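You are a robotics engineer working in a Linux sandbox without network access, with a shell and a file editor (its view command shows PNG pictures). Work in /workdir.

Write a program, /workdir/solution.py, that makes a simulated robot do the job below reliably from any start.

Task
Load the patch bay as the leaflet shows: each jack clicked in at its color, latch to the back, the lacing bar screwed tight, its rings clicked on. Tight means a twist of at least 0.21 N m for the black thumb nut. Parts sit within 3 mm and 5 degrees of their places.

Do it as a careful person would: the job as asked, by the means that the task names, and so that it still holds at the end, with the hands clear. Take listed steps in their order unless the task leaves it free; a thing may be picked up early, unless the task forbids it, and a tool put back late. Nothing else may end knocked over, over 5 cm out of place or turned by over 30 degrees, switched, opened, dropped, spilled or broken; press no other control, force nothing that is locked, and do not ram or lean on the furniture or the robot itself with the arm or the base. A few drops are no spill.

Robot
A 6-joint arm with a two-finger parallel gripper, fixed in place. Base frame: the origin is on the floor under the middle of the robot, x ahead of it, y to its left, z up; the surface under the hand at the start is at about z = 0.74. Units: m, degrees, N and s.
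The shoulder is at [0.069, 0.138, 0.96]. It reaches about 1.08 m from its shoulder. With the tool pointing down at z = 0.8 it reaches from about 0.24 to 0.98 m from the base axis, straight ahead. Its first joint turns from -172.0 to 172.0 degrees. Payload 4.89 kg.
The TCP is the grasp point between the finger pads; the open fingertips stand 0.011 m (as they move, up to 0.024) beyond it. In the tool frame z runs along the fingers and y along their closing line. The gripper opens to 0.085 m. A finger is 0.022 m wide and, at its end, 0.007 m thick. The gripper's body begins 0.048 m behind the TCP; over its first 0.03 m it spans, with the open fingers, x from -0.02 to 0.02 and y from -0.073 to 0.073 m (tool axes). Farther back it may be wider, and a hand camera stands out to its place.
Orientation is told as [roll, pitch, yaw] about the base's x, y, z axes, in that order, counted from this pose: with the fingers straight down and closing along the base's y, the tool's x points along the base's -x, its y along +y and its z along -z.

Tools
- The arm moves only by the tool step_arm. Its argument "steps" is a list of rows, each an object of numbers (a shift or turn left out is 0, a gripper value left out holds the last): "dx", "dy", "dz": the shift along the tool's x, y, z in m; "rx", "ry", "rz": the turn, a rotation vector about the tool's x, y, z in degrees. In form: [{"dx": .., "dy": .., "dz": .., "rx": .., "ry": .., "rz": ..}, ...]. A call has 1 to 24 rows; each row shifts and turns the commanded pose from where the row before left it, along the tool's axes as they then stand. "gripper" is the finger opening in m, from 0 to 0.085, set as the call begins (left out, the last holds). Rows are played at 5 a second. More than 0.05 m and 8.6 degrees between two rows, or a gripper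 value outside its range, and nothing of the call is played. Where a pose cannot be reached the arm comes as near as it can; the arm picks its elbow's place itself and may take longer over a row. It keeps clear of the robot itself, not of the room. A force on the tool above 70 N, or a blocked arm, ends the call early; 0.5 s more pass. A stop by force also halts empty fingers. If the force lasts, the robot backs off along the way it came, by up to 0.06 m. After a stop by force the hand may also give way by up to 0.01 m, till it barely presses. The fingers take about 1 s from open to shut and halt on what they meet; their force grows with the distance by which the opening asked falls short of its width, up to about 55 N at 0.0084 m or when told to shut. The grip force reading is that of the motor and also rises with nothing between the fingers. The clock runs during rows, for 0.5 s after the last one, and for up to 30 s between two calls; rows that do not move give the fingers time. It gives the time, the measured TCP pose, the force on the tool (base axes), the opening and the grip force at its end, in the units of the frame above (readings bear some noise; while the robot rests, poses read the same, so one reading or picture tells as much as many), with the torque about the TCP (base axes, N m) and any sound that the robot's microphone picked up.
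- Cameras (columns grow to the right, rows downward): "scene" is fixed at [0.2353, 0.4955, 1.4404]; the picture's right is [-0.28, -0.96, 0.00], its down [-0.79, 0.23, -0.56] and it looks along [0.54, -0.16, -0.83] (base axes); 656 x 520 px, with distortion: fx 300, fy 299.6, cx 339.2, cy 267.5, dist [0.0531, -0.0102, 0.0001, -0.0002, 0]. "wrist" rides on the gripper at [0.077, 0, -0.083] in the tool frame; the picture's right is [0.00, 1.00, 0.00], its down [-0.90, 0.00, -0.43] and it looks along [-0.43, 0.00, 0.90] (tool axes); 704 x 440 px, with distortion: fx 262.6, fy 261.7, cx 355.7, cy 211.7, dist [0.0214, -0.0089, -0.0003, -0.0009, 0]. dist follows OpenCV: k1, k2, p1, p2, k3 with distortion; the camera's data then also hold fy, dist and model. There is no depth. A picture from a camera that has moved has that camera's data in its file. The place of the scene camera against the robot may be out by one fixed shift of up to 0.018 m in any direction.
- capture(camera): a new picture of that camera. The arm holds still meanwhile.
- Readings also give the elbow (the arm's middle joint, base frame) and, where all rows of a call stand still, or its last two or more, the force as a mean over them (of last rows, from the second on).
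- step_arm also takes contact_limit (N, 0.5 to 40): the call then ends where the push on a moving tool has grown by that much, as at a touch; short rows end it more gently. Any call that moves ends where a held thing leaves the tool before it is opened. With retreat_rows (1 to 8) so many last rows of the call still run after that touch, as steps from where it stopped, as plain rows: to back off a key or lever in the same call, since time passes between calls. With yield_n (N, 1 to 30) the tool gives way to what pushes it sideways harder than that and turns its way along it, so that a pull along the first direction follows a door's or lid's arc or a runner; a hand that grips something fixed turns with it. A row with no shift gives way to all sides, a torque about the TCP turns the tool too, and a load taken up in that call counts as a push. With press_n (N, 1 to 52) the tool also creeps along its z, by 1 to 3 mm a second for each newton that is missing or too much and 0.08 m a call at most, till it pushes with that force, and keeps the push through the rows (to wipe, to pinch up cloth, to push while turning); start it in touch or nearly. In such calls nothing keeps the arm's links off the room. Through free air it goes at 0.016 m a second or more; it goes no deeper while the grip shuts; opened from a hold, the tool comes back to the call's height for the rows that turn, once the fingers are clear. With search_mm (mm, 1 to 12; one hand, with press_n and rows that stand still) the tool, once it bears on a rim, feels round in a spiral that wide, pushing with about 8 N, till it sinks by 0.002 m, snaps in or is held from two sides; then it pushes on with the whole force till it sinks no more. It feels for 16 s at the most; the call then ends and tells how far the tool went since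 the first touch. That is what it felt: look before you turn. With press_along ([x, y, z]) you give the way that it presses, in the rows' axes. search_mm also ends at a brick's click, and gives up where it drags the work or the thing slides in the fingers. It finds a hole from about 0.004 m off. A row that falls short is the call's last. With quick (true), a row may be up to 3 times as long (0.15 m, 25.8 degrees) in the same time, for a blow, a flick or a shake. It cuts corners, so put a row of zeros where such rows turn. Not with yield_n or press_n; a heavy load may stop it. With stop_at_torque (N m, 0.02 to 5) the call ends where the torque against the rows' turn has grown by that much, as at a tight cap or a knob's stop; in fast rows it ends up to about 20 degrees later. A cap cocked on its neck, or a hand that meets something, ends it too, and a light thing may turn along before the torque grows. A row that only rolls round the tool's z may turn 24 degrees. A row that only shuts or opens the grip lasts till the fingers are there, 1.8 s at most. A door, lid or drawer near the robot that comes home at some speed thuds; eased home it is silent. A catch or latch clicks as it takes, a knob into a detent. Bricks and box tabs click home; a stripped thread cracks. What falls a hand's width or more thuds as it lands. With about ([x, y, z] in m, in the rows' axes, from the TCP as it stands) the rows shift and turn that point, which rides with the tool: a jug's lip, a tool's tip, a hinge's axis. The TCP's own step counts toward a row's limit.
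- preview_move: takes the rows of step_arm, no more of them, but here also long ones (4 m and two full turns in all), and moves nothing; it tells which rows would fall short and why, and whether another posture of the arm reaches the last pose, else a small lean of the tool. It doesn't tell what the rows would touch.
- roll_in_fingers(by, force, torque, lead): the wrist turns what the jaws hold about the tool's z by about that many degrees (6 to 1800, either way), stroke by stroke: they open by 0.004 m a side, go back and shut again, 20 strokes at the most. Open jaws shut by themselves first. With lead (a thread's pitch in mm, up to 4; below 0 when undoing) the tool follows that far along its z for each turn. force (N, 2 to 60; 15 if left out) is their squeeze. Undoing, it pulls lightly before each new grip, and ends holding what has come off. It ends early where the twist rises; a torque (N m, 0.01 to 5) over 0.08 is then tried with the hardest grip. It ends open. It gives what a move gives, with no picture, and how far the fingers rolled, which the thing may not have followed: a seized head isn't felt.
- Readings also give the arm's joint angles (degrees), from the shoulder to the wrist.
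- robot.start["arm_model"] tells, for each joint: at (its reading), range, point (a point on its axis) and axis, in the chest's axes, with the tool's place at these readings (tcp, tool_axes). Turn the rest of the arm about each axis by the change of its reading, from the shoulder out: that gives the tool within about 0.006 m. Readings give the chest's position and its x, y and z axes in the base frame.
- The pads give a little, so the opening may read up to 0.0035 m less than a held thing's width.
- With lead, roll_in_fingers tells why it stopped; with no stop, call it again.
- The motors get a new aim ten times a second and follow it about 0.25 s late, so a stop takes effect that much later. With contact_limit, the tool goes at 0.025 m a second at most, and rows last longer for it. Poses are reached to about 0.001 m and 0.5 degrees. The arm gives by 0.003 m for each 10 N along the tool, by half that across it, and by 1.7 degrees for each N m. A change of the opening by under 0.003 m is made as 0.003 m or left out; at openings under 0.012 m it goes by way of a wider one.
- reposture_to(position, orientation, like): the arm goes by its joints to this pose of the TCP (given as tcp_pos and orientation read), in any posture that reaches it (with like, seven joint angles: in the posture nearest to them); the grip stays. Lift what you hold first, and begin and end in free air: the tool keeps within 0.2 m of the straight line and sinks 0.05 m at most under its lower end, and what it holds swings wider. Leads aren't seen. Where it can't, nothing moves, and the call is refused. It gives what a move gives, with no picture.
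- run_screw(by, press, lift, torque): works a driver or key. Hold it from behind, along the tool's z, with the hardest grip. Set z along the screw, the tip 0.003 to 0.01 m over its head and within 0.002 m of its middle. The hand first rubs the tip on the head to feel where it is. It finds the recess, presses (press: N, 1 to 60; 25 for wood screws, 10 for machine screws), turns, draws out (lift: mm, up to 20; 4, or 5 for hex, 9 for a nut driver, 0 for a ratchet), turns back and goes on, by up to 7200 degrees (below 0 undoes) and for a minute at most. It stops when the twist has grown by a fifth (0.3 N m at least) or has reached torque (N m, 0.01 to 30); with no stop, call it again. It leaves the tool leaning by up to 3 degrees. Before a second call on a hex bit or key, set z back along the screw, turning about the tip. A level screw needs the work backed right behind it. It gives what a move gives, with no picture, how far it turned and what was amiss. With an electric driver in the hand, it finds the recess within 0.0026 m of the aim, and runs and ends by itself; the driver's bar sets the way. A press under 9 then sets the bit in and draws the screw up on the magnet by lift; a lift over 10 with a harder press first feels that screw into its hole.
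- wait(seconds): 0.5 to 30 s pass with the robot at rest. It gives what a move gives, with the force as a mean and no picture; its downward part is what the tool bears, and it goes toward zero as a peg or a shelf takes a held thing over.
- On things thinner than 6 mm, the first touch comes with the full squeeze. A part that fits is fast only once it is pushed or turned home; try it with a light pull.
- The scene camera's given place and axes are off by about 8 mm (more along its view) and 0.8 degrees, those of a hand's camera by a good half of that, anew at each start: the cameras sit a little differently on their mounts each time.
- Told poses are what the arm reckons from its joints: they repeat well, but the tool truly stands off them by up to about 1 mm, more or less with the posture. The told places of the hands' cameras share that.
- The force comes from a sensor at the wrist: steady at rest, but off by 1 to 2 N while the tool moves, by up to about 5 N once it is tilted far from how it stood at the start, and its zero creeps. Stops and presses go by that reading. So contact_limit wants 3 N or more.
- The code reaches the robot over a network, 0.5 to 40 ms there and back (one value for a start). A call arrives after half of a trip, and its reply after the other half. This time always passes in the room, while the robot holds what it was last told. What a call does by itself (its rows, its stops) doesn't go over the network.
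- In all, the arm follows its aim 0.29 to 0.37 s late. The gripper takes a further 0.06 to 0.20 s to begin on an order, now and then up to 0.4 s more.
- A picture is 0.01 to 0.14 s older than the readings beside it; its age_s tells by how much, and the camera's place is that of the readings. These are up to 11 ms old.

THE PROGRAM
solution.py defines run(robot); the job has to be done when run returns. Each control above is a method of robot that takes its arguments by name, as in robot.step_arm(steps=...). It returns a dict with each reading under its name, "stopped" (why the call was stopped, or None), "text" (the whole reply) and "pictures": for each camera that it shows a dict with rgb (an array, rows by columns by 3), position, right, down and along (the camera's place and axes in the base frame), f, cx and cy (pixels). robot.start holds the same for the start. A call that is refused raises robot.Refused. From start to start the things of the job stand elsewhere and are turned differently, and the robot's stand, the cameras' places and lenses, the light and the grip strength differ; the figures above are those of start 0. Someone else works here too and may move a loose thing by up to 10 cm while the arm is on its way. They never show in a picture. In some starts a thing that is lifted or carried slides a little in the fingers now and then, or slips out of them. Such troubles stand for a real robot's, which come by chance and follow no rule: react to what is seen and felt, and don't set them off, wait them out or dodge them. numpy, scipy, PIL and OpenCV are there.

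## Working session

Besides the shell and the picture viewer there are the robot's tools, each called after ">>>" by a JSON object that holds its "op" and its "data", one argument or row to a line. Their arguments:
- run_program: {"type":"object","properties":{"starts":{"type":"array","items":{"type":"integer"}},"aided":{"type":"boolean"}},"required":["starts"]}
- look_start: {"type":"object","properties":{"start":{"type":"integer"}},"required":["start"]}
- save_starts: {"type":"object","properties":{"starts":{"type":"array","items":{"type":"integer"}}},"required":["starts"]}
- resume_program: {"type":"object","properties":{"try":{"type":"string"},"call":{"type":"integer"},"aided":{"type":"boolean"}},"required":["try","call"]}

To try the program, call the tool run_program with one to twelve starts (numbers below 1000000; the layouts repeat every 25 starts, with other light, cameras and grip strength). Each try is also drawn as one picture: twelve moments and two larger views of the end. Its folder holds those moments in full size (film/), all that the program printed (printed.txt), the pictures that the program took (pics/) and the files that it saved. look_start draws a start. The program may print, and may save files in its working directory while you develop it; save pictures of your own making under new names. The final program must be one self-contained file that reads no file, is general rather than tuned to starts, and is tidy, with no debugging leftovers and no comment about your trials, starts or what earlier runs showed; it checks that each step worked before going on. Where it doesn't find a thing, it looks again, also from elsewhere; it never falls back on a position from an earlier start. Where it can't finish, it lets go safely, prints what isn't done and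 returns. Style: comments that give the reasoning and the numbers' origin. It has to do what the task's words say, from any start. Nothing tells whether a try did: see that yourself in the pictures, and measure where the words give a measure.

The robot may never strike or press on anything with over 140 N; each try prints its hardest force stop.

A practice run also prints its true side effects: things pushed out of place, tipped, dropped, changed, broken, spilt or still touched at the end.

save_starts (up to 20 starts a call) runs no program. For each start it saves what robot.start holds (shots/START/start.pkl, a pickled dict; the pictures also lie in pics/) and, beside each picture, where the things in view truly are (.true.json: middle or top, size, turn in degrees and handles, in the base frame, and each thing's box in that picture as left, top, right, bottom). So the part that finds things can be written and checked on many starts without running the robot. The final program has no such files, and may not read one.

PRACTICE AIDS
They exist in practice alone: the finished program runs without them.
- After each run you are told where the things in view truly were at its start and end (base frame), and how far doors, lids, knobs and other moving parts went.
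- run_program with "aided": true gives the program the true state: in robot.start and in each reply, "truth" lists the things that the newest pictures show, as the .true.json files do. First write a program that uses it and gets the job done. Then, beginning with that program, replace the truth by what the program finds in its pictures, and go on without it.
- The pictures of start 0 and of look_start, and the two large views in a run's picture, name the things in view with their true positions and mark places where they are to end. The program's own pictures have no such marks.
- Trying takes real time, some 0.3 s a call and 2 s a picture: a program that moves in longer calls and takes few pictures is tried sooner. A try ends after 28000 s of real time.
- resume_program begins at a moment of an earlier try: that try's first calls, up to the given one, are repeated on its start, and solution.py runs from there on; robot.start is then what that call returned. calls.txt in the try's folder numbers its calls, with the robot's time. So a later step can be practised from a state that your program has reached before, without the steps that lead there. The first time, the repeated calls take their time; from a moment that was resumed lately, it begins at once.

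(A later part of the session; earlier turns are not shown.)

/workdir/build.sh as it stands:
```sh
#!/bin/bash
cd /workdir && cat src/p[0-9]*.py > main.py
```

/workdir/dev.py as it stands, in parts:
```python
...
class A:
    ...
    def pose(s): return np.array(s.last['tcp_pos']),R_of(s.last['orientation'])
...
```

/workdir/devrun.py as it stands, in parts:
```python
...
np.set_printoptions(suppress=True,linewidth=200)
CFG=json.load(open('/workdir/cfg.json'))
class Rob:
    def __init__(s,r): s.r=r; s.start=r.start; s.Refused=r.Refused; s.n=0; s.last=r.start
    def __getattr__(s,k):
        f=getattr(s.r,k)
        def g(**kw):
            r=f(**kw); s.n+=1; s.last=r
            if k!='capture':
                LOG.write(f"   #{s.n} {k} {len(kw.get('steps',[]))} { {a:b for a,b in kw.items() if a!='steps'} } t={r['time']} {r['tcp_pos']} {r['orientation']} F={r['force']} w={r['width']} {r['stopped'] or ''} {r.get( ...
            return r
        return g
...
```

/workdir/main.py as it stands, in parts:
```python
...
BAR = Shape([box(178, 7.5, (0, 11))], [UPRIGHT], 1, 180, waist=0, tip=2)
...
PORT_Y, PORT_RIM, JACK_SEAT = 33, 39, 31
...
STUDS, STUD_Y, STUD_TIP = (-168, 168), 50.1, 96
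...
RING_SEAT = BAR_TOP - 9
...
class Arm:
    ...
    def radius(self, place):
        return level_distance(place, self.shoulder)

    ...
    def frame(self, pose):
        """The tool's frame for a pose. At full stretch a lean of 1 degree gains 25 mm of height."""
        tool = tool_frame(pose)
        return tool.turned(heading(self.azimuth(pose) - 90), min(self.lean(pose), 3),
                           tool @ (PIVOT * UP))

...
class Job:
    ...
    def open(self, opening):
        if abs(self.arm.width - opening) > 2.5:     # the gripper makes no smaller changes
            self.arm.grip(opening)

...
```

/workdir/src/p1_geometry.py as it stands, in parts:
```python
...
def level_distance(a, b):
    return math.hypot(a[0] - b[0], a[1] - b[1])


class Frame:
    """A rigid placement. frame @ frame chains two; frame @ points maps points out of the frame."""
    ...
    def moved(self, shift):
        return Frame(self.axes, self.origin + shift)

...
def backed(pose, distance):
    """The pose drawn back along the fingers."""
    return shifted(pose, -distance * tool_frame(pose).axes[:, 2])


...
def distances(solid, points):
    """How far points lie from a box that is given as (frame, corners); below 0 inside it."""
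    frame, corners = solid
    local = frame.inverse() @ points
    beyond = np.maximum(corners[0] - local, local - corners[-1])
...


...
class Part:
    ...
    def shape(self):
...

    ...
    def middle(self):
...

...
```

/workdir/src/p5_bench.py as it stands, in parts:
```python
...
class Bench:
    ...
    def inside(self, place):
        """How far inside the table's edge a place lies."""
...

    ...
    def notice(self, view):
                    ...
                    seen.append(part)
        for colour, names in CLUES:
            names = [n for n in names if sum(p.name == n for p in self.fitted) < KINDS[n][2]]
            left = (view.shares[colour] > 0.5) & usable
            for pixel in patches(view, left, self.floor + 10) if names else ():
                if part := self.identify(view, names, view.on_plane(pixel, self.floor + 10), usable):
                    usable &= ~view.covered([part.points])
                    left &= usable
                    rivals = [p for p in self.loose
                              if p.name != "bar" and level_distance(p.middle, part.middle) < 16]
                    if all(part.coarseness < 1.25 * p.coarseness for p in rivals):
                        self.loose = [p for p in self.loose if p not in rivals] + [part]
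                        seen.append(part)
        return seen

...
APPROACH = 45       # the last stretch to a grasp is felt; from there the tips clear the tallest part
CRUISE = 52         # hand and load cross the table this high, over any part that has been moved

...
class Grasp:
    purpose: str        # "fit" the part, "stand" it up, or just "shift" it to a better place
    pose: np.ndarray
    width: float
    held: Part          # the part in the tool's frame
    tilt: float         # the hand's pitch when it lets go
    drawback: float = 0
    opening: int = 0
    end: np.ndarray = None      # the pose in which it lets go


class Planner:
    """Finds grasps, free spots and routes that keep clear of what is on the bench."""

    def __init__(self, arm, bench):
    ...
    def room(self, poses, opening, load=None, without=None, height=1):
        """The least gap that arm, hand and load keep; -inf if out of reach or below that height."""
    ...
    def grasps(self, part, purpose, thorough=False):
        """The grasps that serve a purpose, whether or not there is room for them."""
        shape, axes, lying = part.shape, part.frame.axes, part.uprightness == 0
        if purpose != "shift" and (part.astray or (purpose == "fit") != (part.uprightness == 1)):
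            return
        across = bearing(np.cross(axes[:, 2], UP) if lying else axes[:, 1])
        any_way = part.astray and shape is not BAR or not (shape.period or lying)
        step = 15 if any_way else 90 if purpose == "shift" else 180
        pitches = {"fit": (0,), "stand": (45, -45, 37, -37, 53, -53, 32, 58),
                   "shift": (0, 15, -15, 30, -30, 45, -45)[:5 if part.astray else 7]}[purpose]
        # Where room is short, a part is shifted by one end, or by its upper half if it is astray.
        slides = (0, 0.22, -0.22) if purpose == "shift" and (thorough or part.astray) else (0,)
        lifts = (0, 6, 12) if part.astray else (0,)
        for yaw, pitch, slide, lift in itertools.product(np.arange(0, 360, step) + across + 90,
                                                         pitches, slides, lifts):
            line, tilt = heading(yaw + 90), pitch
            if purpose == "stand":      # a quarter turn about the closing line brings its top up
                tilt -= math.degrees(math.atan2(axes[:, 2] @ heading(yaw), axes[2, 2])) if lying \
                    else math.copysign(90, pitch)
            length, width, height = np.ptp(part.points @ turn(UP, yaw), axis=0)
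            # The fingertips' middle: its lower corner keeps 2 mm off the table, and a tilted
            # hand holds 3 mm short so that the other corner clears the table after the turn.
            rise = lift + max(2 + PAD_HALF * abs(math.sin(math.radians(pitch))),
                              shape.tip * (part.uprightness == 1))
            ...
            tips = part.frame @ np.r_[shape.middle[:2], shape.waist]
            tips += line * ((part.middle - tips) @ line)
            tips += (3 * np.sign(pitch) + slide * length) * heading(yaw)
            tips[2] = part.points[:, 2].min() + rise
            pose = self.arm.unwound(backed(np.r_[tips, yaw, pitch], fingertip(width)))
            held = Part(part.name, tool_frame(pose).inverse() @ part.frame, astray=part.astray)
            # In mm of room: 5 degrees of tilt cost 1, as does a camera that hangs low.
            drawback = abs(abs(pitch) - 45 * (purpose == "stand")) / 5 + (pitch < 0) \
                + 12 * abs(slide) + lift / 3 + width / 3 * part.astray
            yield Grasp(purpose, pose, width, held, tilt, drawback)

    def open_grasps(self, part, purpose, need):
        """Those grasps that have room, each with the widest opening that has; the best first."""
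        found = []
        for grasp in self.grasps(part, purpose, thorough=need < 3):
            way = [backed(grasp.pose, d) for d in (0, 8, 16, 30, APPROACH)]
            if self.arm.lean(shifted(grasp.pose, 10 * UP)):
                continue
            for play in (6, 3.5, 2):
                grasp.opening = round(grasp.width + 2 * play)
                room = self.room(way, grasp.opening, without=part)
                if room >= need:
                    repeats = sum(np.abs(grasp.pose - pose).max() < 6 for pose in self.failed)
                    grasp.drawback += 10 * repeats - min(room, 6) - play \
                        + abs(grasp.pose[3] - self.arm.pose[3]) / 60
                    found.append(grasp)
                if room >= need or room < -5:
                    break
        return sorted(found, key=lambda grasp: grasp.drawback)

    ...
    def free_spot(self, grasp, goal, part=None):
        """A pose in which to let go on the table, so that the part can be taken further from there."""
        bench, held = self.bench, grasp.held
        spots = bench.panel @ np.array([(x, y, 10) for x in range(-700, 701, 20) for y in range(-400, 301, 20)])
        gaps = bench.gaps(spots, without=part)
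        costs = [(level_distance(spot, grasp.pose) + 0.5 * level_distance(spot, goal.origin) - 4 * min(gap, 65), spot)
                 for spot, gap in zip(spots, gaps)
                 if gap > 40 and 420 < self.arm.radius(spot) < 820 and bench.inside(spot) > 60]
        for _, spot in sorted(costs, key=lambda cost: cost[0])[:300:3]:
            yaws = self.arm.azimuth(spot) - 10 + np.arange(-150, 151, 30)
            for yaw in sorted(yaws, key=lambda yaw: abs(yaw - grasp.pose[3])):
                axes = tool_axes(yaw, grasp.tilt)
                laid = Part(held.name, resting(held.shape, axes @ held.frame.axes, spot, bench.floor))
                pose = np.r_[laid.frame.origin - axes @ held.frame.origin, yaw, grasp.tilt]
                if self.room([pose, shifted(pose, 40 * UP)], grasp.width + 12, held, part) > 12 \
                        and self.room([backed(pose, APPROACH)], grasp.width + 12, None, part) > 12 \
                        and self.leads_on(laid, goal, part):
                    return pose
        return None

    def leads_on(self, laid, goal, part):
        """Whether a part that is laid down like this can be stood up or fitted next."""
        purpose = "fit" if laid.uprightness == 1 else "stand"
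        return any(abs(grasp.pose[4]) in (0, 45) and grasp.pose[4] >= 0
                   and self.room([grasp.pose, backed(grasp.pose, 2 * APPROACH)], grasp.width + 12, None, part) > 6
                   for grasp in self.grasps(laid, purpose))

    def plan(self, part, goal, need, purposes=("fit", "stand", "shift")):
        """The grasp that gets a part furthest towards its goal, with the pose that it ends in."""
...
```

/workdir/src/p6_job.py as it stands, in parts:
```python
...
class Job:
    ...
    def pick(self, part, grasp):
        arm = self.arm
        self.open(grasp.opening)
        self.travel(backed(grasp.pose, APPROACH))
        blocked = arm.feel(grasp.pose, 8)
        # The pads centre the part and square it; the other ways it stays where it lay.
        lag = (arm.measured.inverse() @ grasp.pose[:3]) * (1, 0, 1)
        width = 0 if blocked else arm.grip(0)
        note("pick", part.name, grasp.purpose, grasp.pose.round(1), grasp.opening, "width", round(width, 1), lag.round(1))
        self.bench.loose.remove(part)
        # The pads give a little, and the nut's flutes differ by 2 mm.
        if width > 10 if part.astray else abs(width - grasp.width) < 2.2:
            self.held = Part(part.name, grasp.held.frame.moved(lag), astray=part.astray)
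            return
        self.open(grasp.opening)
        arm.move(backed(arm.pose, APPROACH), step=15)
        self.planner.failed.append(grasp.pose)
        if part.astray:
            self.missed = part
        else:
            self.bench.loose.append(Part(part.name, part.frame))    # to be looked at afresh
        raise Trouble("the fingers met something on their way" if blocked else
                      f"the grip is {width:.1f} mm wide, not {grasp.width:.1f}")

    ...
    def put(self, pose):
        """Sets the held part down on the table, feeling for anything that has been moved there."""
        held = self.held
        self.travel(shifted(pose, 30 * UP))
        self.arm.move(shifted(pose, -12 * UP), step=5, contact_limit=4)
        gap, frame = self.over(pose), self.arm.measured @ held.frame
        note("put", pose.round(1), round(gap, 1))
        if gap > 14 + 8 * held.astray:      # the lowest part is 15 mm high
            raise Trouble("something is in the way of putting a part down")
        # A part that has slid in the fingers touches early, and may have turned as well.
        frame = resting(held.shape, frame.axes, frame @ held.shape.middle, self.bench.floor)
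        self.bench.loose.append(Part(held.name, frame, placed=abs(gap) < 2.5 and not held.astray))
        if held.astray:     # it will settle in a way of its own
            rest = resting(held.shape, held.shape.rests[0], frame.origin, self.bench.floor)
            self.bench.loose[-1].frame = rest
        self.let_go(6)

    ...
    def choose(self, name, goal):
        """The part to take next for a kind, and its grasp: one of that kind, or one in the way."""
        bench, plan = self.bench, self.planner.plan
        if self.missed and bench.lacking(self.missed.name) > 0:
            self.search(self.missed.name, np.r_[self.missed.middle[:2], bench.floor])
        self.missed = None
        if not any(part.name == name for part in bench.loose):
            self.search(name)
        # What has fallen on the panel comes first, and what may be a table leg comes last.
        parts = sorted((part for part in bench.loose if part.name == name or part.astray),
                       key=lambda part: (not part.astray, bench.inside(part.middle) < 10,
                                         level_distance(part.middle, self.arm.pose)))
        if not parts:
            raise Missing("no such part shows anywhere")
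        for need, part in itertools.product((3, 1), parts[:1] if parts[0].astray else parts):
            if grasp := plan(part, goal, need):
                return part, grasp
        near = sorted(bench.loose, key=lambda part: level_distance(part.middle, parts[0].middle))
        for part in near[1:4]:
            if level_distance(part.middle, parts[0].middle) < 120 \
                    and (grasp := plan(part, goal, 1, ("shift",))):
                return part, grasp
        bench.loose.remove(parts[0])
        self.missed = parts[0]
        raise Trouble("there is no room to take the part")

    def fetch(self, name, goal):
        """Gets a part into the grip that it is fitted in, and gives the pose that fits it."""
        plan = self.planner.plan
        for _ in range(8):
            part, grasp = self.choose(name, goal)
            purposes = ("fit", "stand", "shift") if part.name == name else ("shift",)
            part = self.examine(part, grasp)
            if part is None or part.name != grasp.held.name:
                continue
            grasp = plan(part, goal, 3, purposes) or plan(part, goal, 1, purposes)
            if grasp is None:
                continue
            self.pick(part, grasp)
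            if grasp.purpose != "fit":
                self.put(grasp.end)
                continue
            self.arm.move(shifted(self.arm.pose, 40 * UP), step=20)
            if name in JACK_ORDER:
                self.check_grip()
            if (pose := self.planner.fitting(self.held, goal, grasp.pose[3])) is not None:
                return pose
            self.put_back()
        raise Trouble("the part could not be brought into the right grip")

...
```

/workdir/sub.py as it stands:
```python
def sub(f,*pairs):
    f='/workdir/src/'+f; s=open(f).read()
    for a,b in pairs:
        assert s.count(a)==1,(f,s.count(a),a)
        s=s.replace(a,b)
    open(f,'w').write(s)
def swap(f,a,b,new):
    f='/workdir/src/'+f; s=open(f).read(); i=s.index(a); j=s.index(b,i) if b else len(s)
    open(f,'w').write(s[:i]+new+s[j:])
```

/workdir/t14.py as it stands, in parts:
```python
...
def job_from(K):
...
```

```bash
cd /workdir; cat > e.py <<'E'
from sub import *
sub('p5_bench.py',
('''        any_way = part.astray and shape is not BAR or not (shape.period or lying)
        step = 15 if any_way else 90 if purpose == "shift" else 180
        pitches = {"fit": (0,), "stand": (45, -45, 37, -37, 53, -53, 32, 58),
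                   "shift": (0, 15, -15, 30, -30, 45, -45)[:5 if part.astray else 7]}[purpose]
        # Where room is short, a part is shifted by one end, or by its upper half if it is astray.
        slides = (0, 0.22, -0.22) if purpose == "shift" and (thorough or part.astray) else (0,)
''','''        # Where room is short, a part is shifted askew or by one end; if astray, also by its top.
        anyhow = purpose == "shift" and (thorough or part.astray)
        step = 15 if anyhow or not (shape.period or lying) else 90 if purpose == "shift" else 180
        pitches = {"fit": (0,), "stand": (45, -45, 37, -37, 53, -53, 32, 58),
                   "shift": (0, 15, -15, 30, -30, 45, -45, 23, 37)}[purpose]
        slides = (0, 0.22, -0.22) if anyhow else (0,)
'''),
('''        for yaw, pitch, slide, lift in itertools.product(np.arange(0, 360, step) + across + 90,
                                                         pitches, slides, lifts):
''','''        for yaw, pitch, slide, lift in itertools.product(np.arange(0, 360, step) + across + 90,
                                                         pitches[:5 if part.astray else 9], slides, lifts):
'''),
('width / 3 * part.astray','width / 3 * anyhow'),
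('''            way = [backed(grasp.pose, d) for d in (0, 8, 16, 30, APPROACH)]
''',''),
('room = self.room(way, grasp.opening, without=part)','room = self.room(grasp.way, grasp.opening, without=part)'),
('if room >= need or room < -5:','if room >= need or room < need - 8:'),
('''    end: np.ndarray = None      # the pose in which it lets go
''','''    end: np.ndarray = None      # the pose in which it lets go

    @property
    def way(self):
        return [backed(self.pose, distance) for distance in (0, 8, 16, 30, APPROACH)]
'''),
('''                 if gap > 40 and 420 < self.arm.radius(spot) < 820 and bench.inside(spot) > 60]
''','''                 if gap > 40 and 420 < self.arm.radius(spot) < 820 and bench.inside(spot) > 60
                 and (grasp.purpose == "stand" or level_distance(spot, grasp.pose) > 60)]
'''),
('and self.leads_on(laid, goal, part):','and self.leads_on(laid, part):'),
('''    def leads_on(self, laid, goal, part):''','''    def leads_on(self, laid, part):'''),
('''        return any(abs(grasp.pose[4]) in (0, 45) and grasp.pose[4] >= 0
                   and self.room([grasp.pose, backed(grasp.pose, 2 * APPROACH)], grasp.width + 12, None, part) > 6
                   for grasp in self.grasps(laid, purpose))
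''','''        return any(self.room(grasp.way, grasp.width + 12, without=part) > 8
                   for grasp in self.grasps(laid, purpose) if grasp.pose[4] in (0, 45))
'''),
('''CRUISE = 52 ''','''NEEDS = (3, 1, -2)  # room that a grasp is to have, if it can; the last uses up the hand's margin
CRUISE = 52 '''))
sub('p6_job.py',
('itertools.product((3, 1), parts[:1]','itertools.product(NEEDS, parts[:1]'),
('''            grasp = plan(part, goal, 3, purposes) or plan(part, goal, 1, purposes)
''','''            grasp = next(filter(None, (plan(part, goal, need, purposes) for need in NEEDS)), None)
'''),
('''        if width > 10 if part.astray else abs(width - grasp.width) < 2.2:
            self.held = Part(part.name, grasp.held.frame.moved(lag), astray=part.astray)
            return
''','''        true = abs(width - grasp.width) < 2.5 and not part.astray
        if true or width > 10 and grasp.purpose != "fit":
            self.held = Part(part.name, grasp.held.frame.moved(lag), placed=true, astray=part.astray)
            return
'''),
('placed=abs(gap) < 2.5 and not held.astray','placed=held.placed and abs(gap) < 2.5'))
E
python3 e.py && ./build.sh; python3 - <<'E'
from t18 import *
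import time
for K,name,pl_ in (('runs/026_start10/K07*','cream',(0,PORT_Y,JACK_SEAT)),('runs/026_start9/K17*','ring',(-100,STUD_Y,RING_SEAT)),('runs/026_start7/K19*','ring',(100,STUD_Y,RING_SEAT))):
  arm,b,pl,_,_=job_from(glob.glob(K)[0]); goal=b.panel@Frame(origin=pl_)
  for p in b.loose:
    if p.name!=name: continue
    for need in NEEDS:
      t=time.time(); g=pl.plan(p,goal,need)
      print(p.middle.round(),need,g and (g.purpose,g.pose.round().tolist(),round(g.width),g.opening,g.end.round().tolist()),round(time.time()-t,1))
      if g: break
E
```

```text
[899. 553. 749.] 3 None 0.1
[899. 553. 749.] 1 ('shift', [897.0, 548.0, 767.0, -117.0, 23.0], 38, 50, [680.0, 506.0, 767.0, -121.0, 23.0]) 0.7
[175. 897. 762.] 3 ('fit', [175.0, 897.0, 774.0, -7.0, 0.0], 24, 36, [221.0, 715.0, 850.0, -45.0, 0.0]) 0.0
[ 38. 796. 752.] 3 ('shift', [33.0, 784.0, 765.0, 69.0, 0.0], 34, 46, [22.0, 712.0, 765.0, 52.0, 0.0]) 0.2
[449. 415. 752.] 3 ('shift', [449.0, 415.0, 763.0, 46.0, 0.0], 44, 56, [397.0, 382.0, 763.0, 39.0, 0.0]) 0.7
[ 85. 965. 752.] 3 None 0.0
[ 85. 965. 752.] 1 ('shift', [83.0, 964.0, 766.0, 31.0, -30.0], 40, 52, [65.0, 814.0, 766.0, 20.0, -30.0]) 0.6
[102. 976. 752.] 3 None 0.1
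[102. 976. 752.] 1 ('shift', [79.0, 963.0, 766.0, 30.0, -30.0], 40, 52, [91.0, 824.0, 766.0, 200.0, -30.0]) 0.9
```

```bash
cd /workdir; cat > e.py <<'E'
from sub import *
sub('p5_bench.py',
('''                    rivals = [p for p in self.loose
                              if p.name != "bar" and level_distance(p.middle, part.middle) < 16]
''','''                    rivals = [p for p in self.loose if p.name != "bar" and not p.astray and (
                        level_distance(p.middle, part.middle) < 16
                        or distances(p.solid, part.middle) < 4)]
'''))
E
python3 e.py && ./build.sh; python3 - <<'E'
s=open('devrun.py').read()
s=s.replace("class Rob:","CFG.update(CFG.get('per',{}).get(os.getcwd().split('start')[-1],{}))\nclass Rob:",1)
open('devrun.py','w').write(s)
import json
per={}
for st,d in zip((26,28,29,30,31,36,37),([0,3,5,0],[5,10,15,3],[0,18,10,-4],[-10,26,25,6],[0,38,20,-8],[10,70,25,5],[0,-15,10,4])): per[st]={'drop':{'14':d}}
json.dump({'per':per,'random':[12,13,15,16,17,18,19],'quiet':1},open('cfg.json','w'))
E
cat cfg.json
```

```text
{"per": {"26": {"drop": {"14": [0, 3, 5, 0]}}, "28": {"drop": {"14": [5, 10, 15, 3]}}, "29": {"drop": {"14": [0, 18, 10, -4]}}, "30": {"drop": {"14": [-10, 26, 25, 6]}}, "31": {"drop": {"14": [0, 38, 20, -8]}}, "36": {"drop": {"14": [10, 70, 25, 5]}}, "37": {"drop": {"14": [0, -15, 10, 4]}}}, "random": [12, 13, 15, 16, 17, 18, 19], "quiet": 1}
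```

>>> {"op": "run_program", "data": {
  "starts": [26,28,29,30,31,36,37]
}}

```text
start 26: the program ran to its end; ended at 1352 s after 622 calls; force stops 6, the hardest at 104 N; side effects: pp spacer1 is still touched; picture: runs/027_start26/film.png
truly, at the start (base frame, m): lacing bar middle [0.716, 0.426, 0.748], turned -52.0 degrees; bar spacer middle [0.529, 0.62, 0.761], turned -165.0 degrees; bar spacer middle [0.634, 0.11, 0.761], turned -120.0 degrees; blue network jack middle [0.613, 0.185, 0.748], turned -169.0 degrees; blue network jack middle [0.399, 0.47, 0.748], turned -173.0 degrees; yellow network jack middle [0.435, 0.305, 0.748], turned -44.0 degrees; blue network jack middle [0.478, 0.381, 0.748], turned 161.0 degrees; cream coax coupler middle [0.663, 0.012, 0.748], turned -81.0 degrees; red network jack middle [0.626, 0.052, 0.748], turned 31.0 degrees; green network jack middle [0.558, 0.223, 0.748], turned -177.0 degrees; blue network jack middle [0.362, 0.37, 0.748], turned 72.0 degrees; yellow network jack middle [0.479, 0.501, 0.748], turned -108.0 degrees; cream coax coupler middle [0.449, 0.572, 0.748], turned -149.0 degrees; red network jack middle [0.855, -0.033, 0.748], turned 147.0 degrees; green network jack middle [0.695, 0.106, 0.748], turned -12.0 degrees; black thumb nut middle [0.482, 0.188, 0.749], turned -139.0 degrees
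truly, at the end (base frame, m): lacing bar middle [0.716, 0.426, 0.748], turned -52.0 degrees; bar spacer middle [0.562, 0.446, 0.793], turned 168.0 degrees; bar spacer middle [0.533, 0.452, 0.779], turned 163.0 degrees; blue network jack middle [0.576, 0.409, 0.788], turned -45.0 degrees; blue network jack middle [0.627, 0.358, 0.788], turned -45.0 degrees; yellow network jack middle [0.61, 0.375, 0.788], turned -45.0 degrees; blue network jack middle [0.593, 0.392, 0.788], turned -45.0 degrees; cream coax coupler middle [0.644, 0.341, 0.79], turned -45.0 degrees; red network jack middle [0.661, 0.324, 0.788], turned -44.0 degrees; green network jack middle [0.763, 0.223, 0.788], turned -45.0 degrees; blue network jack middle [0.695, 0.29, 0.788], turned -45.0 degrees; yellow network jack middle [0.712, 0.273, 0.788], turned -45.0 degrees; cream coax coupler middle [0.729, 0.256, 0.79], turned -45.0 degrees; red network jack middle [0.746, 0.239, 0.788], turned -45.0 degrees; green network jack middle [0.678, 0.307, 0.788], turned -45.0 degrees; black thumb nut middle [0.482, 0.188, 0.749], turned -139.0 degrees
ne 1711, in install
    self.persist(title, method, name, goal, entry)
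    ~~~~~~~~~~~~^^^^^^^^^^^^^^^^^^^^^^^^^^^^^^^^^^
  File "/workdir/main.py", line 1692, in persist
    raise Missing("it failed eight times")
main.Missing: it failed eight times

start 28: the program ran to its end; ended at 3818 s after 2153 calls; force stops 0; side effects: none; picture: runs/027_start28/film.png
truly, at the start (base frame, m): lacing bar middle [0.75, 0.344, 0.748], turned 89.0 degrees; bar spacer middle [0.723, 0.745, 0.761], turned -166.0 degrees; bar spacer middle [0.471, 0.019, 0.761], turned 103.0 degrees; blue network jack middle [0.547, 0.239, 0.748], turned 57.0 degrees; blue network jack middle [0.496, 0.588, 0.748], turned 156.0 degrees; yellow network jack middle [0.482, 0.436, 0.748], turned -74.0 degrees; blue network jack middle [0.533, 0.294, 0.748], turned 78.0 degrees; cream coax coupler middle [0.456, 0.18, 0.748], turned -145.0 degrees; red network jack middle [0.442, 0.092, 0.748], turned 83.0 degrees; green network jack middle [0.566, 0.128, 0.748], turned 146.0 degrees; blue network jack middle [0.437, 0.546, 0.748], turned -97.0 degrees; yellow network jack middle [0.548, 0.414, 0.748], turned -120.0 degrees; cream coax coupler middle [0.418, 0.293, 0.748], turned 38.0 degrees; red network jack middle [0.524, -0.074, 0.748], turned 136.0 degrees; green network jack middle [0.507, 0.106, 0.748], turned 50.0 degrees; black thumb nut middle [0.474, 0.33, 0.749], turned -16.0 degrees
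truly, at the end (base frame, m): lacing bar middle [0.744, 0.298, 0.747], turned 98.0 degrees; bar spacer middle [0.662, 0.131, 0.793], turned 164.0 degrees; bar spacer middle [0.662, 0.467, 0.793], turned -112.0 degrees; blue network jack middle [0.647, 0.408, 0.788], turned -90.0 degrees; blue network jack middle [0.647, 0.36, 0.788], turned -90.0 degrees; yellow network jack middle [0.647, 0.24, 0.788], turned -90.0 degrees; blue network jack middle [0.647, 0.432, 0.788], turned -90.0 degrees; cream coax coupler middle [0.647, 0.336, 0.79], turned -90.0 degrees; red network jack middle [0.647, 0.312, 0.788], turned -90.0 degrees; green network jack middle [0.647, 0.288, 0.788], turned -90.0 degrees; blue network jack middle [0.647, 0.264, 0.788], turned -90.0 degrees; yellow network jack middle [0.647, 0.384, 0.788], turned -89.0 degrees; cream coax coupler middle [0.647, 0.216, 0.79], turned -90.0 degrees; red network jack middle [0.647, 0.192, 0.788], turned -90.0 degrees; green network jack middle [0.647, 0.168, 0.788], turned -90.0 degrees; black thumb nut middle [0.474, 0.33, 0.749], turned -16.0 degrees
ne 1711, in install
    self.persist(title, method, name, goal, entry)
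    ~~~~~~~~~~~~^^^^^^^^^^^^^^^^^^^^^^^^^^^^^^^^^^
  File "/workdir/main.py", line 1692, in persist
    raise Missing("it failed eight times")
main.Missing: it failed eight times

start 29: the program ran to its end; ended at 1297 s after 647 calls; force stops 0; side effects: none; picture: runs/027_start29/film.png
truly, at the start (base frame, m): lacing bar middle [0.794, 0.191, 0.748], turned -89.0 degrees; bar spacer middle [0.729, 0.606, 0.761], turned 16.0 degrees; bar spacer middle [0.734, -0.063, 0.761], turned -74.0 degrees; blue network jack middle [0.53, 0.079, 0.748], turned -34.0 degrees; blue network jack middle [0.677, 0.514, 0.748], turned -40.0 degrees; yellow network jack middle [0.493, 0.346, 0.748], turned -30.0 degrees; blue network jack middle [0.56, 0.384, 0.748], turned -111.0 degrees; cream coax coupler middle [0.577, 0.278, 0.748], turned 28.0 degrees; red network jack middle [0.583, 0.032, 0.748], turned -105.0 degrees; green network jack middle [0.615, 0.214, 0.748], turned 44.0 degrees; blue network jack middle [0.454, 0.543, 0.748], turned -25.0 degrees; yellow network jack middle [0.542, 0.437, 0.757], turned -107.0 degrees; cream coax coupler middle [0.702, 0.742, 0.748], turned -141.0 degrees; red network jack middle [0.541, -0.059, 0.748], turned -41.0 degrees; green network jack middle [0.525, 0.142, 0.748], turned 121.0 degrees; black thumb nut middle [0.533, 0.629, 0.749], turned 55.0 degrees
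truly, at the end (base frame, m): bar spacer middle [0.712, 0.082, 0.793], turned 37.0 degrees; black thumb nut middle [0.49, 0.232, 0.749], turned -16.0 degrees; cable ring middle [0.643, -0.045, 0.752], turned -131.0 degrees
n.py", line 1560, in fetch
    part, grasp = self.choose(name, goal)
                  ~~~~~~~~~~~^^^^^^^^^^^^
  File "/workdir/main.py", line 1543, in choose
    raise Missing("no such part shows anywhere")
main.Missing: no such part shows anywhere

start 30: the program ran to its end; ended at 3148 s after 1794 calls; force stops 0; side effects: none; picture: runs/027_start30/film.png
truly, at the start (base frame, m): lacing bar middle [0.402, 0.713, 0.748], turned -44.0 degrees; bar spacer middle [0.275, 0.505, 0.761], turned 159.0 degrees; bar spacer middle [0.587, 0.478, 0.761], turned -42.0 degrees; blue network jack middle [0.33, 0.479, 0.748], turned -55.0 degrees; blue network jack middle [0.17, 0.684, 0.748], turned 51.0 degrees; yellow network jack middle [0.107, 0.626, 0.748], turned -16.0 degrees; blue network jack middle [0.231, 0.606, 0.748], turned -134.0 degrees; cream coax coupler middle [0.157, 0.53, 0.748], turned -128.0 degrees; red network jack middle [0.531, 0.398, 0.748], turned 139.0 degrees; green network jack middle [0.381, 0.498, 0.748], turned -23.0 degrees; blue network jack middle [0.051, 0.663, 0.748], turned 15.0 degrees; yellow network jack middle [0.126, 0.711, 0.748], turned 21.0 degrees; cream coax coupler middle [0.273, 0.579, 0.748], turned -93.0 degrees; red network jack middle [0.434, 0.358, 0.748], turned -75.0 degrees; green network jack middle [0.257, 0.439, 0.748], turned -30.0 degrees; black thumb nut middle [-0.025, 0.746, 0.749], turned 153.0 degrees
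truly, at the end (base frame, m): lacing bar middle [0.398, 0.704, 0.747], turned -47.0 degrees; bar spacer middle [0.481, 0.526, 0.793], turned -112.0 degrees; bar spacer middle [0.243, 0.764, 0.793], turned -38.0 degrees; blue network jack middle [0.377, 0.609, 0.788], turned -45.0 degrees; blue network jack middle [0.275, 0.71, 0.788], turned -45.0 degrees; yellow network jack middle [0.292, 0.693, 0.788], turned -45.0 degrees; blue network jack middle [0.258, 0.727, 0.788], turned -44.0 degrees; cream coax coupler middle [0.411, 0.575, 0.79], turned -46.0 degrees; red network jack middle [0.428, 0.558, 0.788], turned -45.0 degrees; green network jack middle [0.36, 0.626, 0.788], turned -45.0 degrees; blue network jack middle [0.309, 0.677, 0.788], turned -44.0 degrees; yellow network jack middle [0.394, 0.592, 0.788], turned -45.0 degrees; cream coax coupler middle [0.326, 0.66, 0.79], turned -45.0 degrees; red network jack middle [0.343, 0.643, 0.788], turned -45.0 degrees; green network jack middle [0.445, 0.541, 0.788], turned -45.0 degrees; black thumb nut middle [-0.025, 0.746, 0.749], turned 153.0 degrees
ne 1711, in install
    self.persist(title, method, name, goal, entry)
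    ~~~~~~~~~~~~^^^^^^^^^^^^^^^^^^^^^^^^^^^^^^^^^^
  File "/workdir/main.py", line 1692, in persist
    raise Missing("it failed eight times")
main.Missing: it failed eight times

start 31: the program ran to its end; ended at 1096 s after 322 calls; force stops 0; side effects: pp jack1 is still touched; picture: runs/027_start31/film.png
truly, at the start (base frame, m): lacing bar middle [0.367, 0.795, 0.748], turned -58.0 degrees; bar spacer middle [0.172, 0.919, 0.761], turned -33.0 degrees; bar spacer middle [0.548, 0.315, 0.761], turned -24.0 degrees; blue network jack middle [0.093, 0.567, 0.748], turned -23.0 degrees; blue network jack middle [0.04, 0.852, 0.748], turned -98.0 degrees; yellow network jack middle [0.12, 0.703, 0.748], turned 132.0 degrees; blue network jack middle [0.055, 0.723, 0.748], turned -156.0 degrees; cream coax coupler middle [0.182, 0.537, 0.748], turned -39.0 degrees; red network jack middle [0.191, 0.474, 0.748], turned -124.0 degrees; green network jack middle [0.23, 0.604, 0.748], turned -101.0 degrees; blue network jack middle [0.004, 0.671, 0.757], turned -28.0 degrees; yellow network jack middle [0.1, 0.773, 0.757], turned -62.0 degrees; cream coax coupler middle [-0.008, 0.946, 0.748], turned -98.0 degrees; red network jack middle [0.338, 0.338, 0.748], turned 108.0 degrees; green network jack middle [0.458, 0.487, 0.748], turned 143.0 degrees; black thumb nut middle [-0.163, 0.901, 0.749], turned -66.0 degrees
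truly, at the end (base frame, m): lacing bar middle [0.367, 0.795, 0.748], turned -58.0 degrees; bar spacer middle [0.172, 0.919, 0.761], turned -33.0 degrees; bar spacer middle [0.548, 0.315, 0.761], turned -24.0 degrees; blue network jack middle [0.183, 0.805, 0.803], turned 135.0 degrees; yellow network jack middle [0.12, 0.703, 0.748], turned 132.0 degrees; blue network jack middle [0.204, 0.681, 0.751], turned 5.0 degrees; cream coax coupler middle [0.182, 0.537, 0.748], turned -39.0 degrees; red network jack middle [0.191, 0.474, 0.748], turned -124.0 degrees; green network jack middle [0.23, 0.604, 0.748], turned -101.0 degrees; blue network jack middle [0.004, 0.671, 0.757], turned -28.0 degrees; yellow network jack middle [0.1, 0.773, 0.757], turned -62.0 degrees; red network jack middle [0.338, 0.338, 0.748], turned 108.0 degrees; green network jack middle [0.458, 0.487, 0.748], turned 143.0 degrees; black thumb nut middle [-0.163, 0.901, 0.749], turned -66.0 degrees; black thumb nut middle [0.141, 0.594, 0.749], turned 72.0 degrees; cable ring middle [0.139, 0.965, 0.752], turned 39.0 degrees
ne 1711, in install
    self.persist(title, method, name, goal, entry)
    ~~~~~~~~~~~~^^^^^^^^^^^^^^^^^^^^^^^^^^^^^^^^^^
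  File "/workdir/main.py", line 1692, in persist
    raise Missing("it failed eight times")
main.Missing: it failed eight times

start 36: the program ran to its end; ended at 1451 s after 727 calls; force stops 0; side effects: none; picture: runs/027_start36/film.png
truly, at the start (base frame, m): lacing bar middle [0.855, 0.442, 0.748], turned -83.0 degrees; bar spacer middle [0.675, 0.594, 0.761], turned -93.0 degrees; bar spacer middle [0.801, 0.058, 0.761], turned -122.0 degrees; blue network jack middle [0.647, 0.249, 0.748], turned 141.0 degrees; blue network jack middle [0.525, 0.606, 0.748], turned 96.0 degrees; yellow network jack middle [0.571, 0.526, 0.748], turned 122.0 degrees; blue network jack middle [0.545, 0.437, 0.748], turned -95.0 degrees; cream coax coupler middle [0.638, 0.018, 0.748], turned 28.0 degrees; red network jack middle [0.547, 0.229, 0.748], turned 0.0 degrees; green network jack middle [0.542, 0.279, 0.748], turned 92.0 degrees; blue network jack middle [0.642, 0.653, 0.748], turned 108.0 degrees; yellow network jack middle [0.648, 0.479, 0.748], turned 176.0 degrees; cream coax coupler middle [0.637, 0.307, 0.748], turned 110.0 degrees; red network jack middle [0.67, 0.081, 0.748], turned -121.0 degrees; green network jack middle [0.659, 0.189, 0.748], turned 68.0 degrees; black thumb nut middle [0.603, 0.779, 0.749], turned -115.0 degrees
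truly, at the end (base frame, m): lacing bar middle [0.763, 0.351, 0.822], turned -90.0 degrees; bar spacer middle [0.763, 0.518, 0.793], turned -94.0 degrees; bar spacer middle [0.763, 0.182, 0.793], turned 7.0 degrees; blue network jack middle [0.747, 0.482, 0.788], turned -90.0 degrees; blue network jack middle [0.747, 0.314, 0.788], turned -90.0 degrees; yellow network jack middle [0.747, 0.29, 0.788], turned -90.0 degrees; blue network jack middle [0.747, 0.41, 0.788], turned -90.0 degrees; cream coax coupler middle [0.747, 0.266, 0.79], turned -90.0 degrees; red network jack middle [0.747, 0.242, 0.788], turned -90.0 degrees; green network jack middle [0.747, 0.218, 0.788], turned -90.0 degrees; blue network jack middle [0.747, 0.458, 0.788], turned -90.0 degrees; yellow network jack middle [0.747, 0.434, 0.788], turned -90.0 degrees; cream coax coupler middle [0.747, 0.386, 0.79], turned -90.0 degrees; red network jack middle [0.747, 0.362, 0.788], turned -90.0 degrees; green network jack middle [0.747, 0.338, 0.788], turned -90.0 degrees; black thumb nut middle [0.762, 0.518, 0.835], turned -120.0 degrees
n.py", line 1560, in fetch
    part, grasp = self.choose(name, goal)
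                  ~~~~~~~~~~~^^^^^^^^^^^^
  File "/workdir/main.py", line 1543, in choose
    raise Missing("no such part shows anywhere")
main.Missing: no such part shows anywhere

start 37: the program ran to its end; ended at 1525 s after 861 calls; force stops 0; side effects: none; picture: runs/027_start37/film.png
truly, at the start (base frame, m): lacing bar middle [0.404, 0.77, 0.748], turned 148.0 degrees; bar spacer middle [0.014, 0.728, 0.761], turned 134.0 degrees; bar spacer middle [0.648, 0.375, 0.761], turned -139.0 degrees; blue network jack middle [0.198, 0.595, 0.748], turned 97.0 degrees; blue network jack middle [0.095, 0.764, 0.748], turned 132.0 degrees; yellow network jack middle [0.107, 0.589, 0.748], turned 73.0 degrees; blue network jack middle [0.145, 0.682, 0.748], turned 126.0 degrees; cream coax coupler middle [0.442, 0.462, 0.748], turned -139.0 degrees; red network jack middle [0.387, 0.41, 0.748], turned -78.0 degrees; green network jack middle [0.295, 0.576, 0.748], turned 114.0 degrees; blue network jack middle [-0.034, 0.716, 0.748], turned 102.0 degrees; yellow network jack middle [-0.012, 0.779, 0.748], turned -101.0 degrees; cream coax coupler middle [0.054, 0.857, 0.748], turned -60.0 degrees; red network jack middle [0.488, 0.386, 0.748], turned 167.0 degrees; green network jack middle [0.272, 0.511, 0.748], turned -177.0 degrees; black thumb nut middle [0.222, 0.648, 0.749], turned 51.0 degrees
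truly, at the end (base frame, m): lacing bar middle [0.238, 0.644, 0.747], turned 137.0 degrees; bar spacer middle [0.411, 0.597, 0.793], turned -23.0 degrees; blue network jack middle [0.238, 0.747, 0.788], turned -45.0 degrees; yellow network jack middle [0.323, 0.662, 0.788], turned -45.0 degrees; red network jack middle [0.357, 0.628, 0.788], turned -45.0 degrees; green network jack middle [0.374, 0.611, 0.788], turned -45.0 degrees; black thumb nut middle [0.197, 0.613, 0.749], turned 42.0 degrees; black thumb nut middle [0.547, 0.452, 0.749], turned 37.0 degrees; cable ring middle [0.132, 0.945, 0.752], turned 102.0 degrees; cable ring middle [0.519, 0.544, 0.752], turned 125.0 degrees; cable ring middle [-0.051, 0.845, 0.752], turned 81.0 degrees
ne 1711, in install
    self.persist(title, method, name, goal, entry)
    ~~~~~~~~~~~~^^^^^^^^^^^^^^^^^^^^^^^^^^^^^^^^^^
  File "/workdir/main.py", line 1692, in persist
    raise Missing("it failed eight times")
main.Missing: it failed eight times
```

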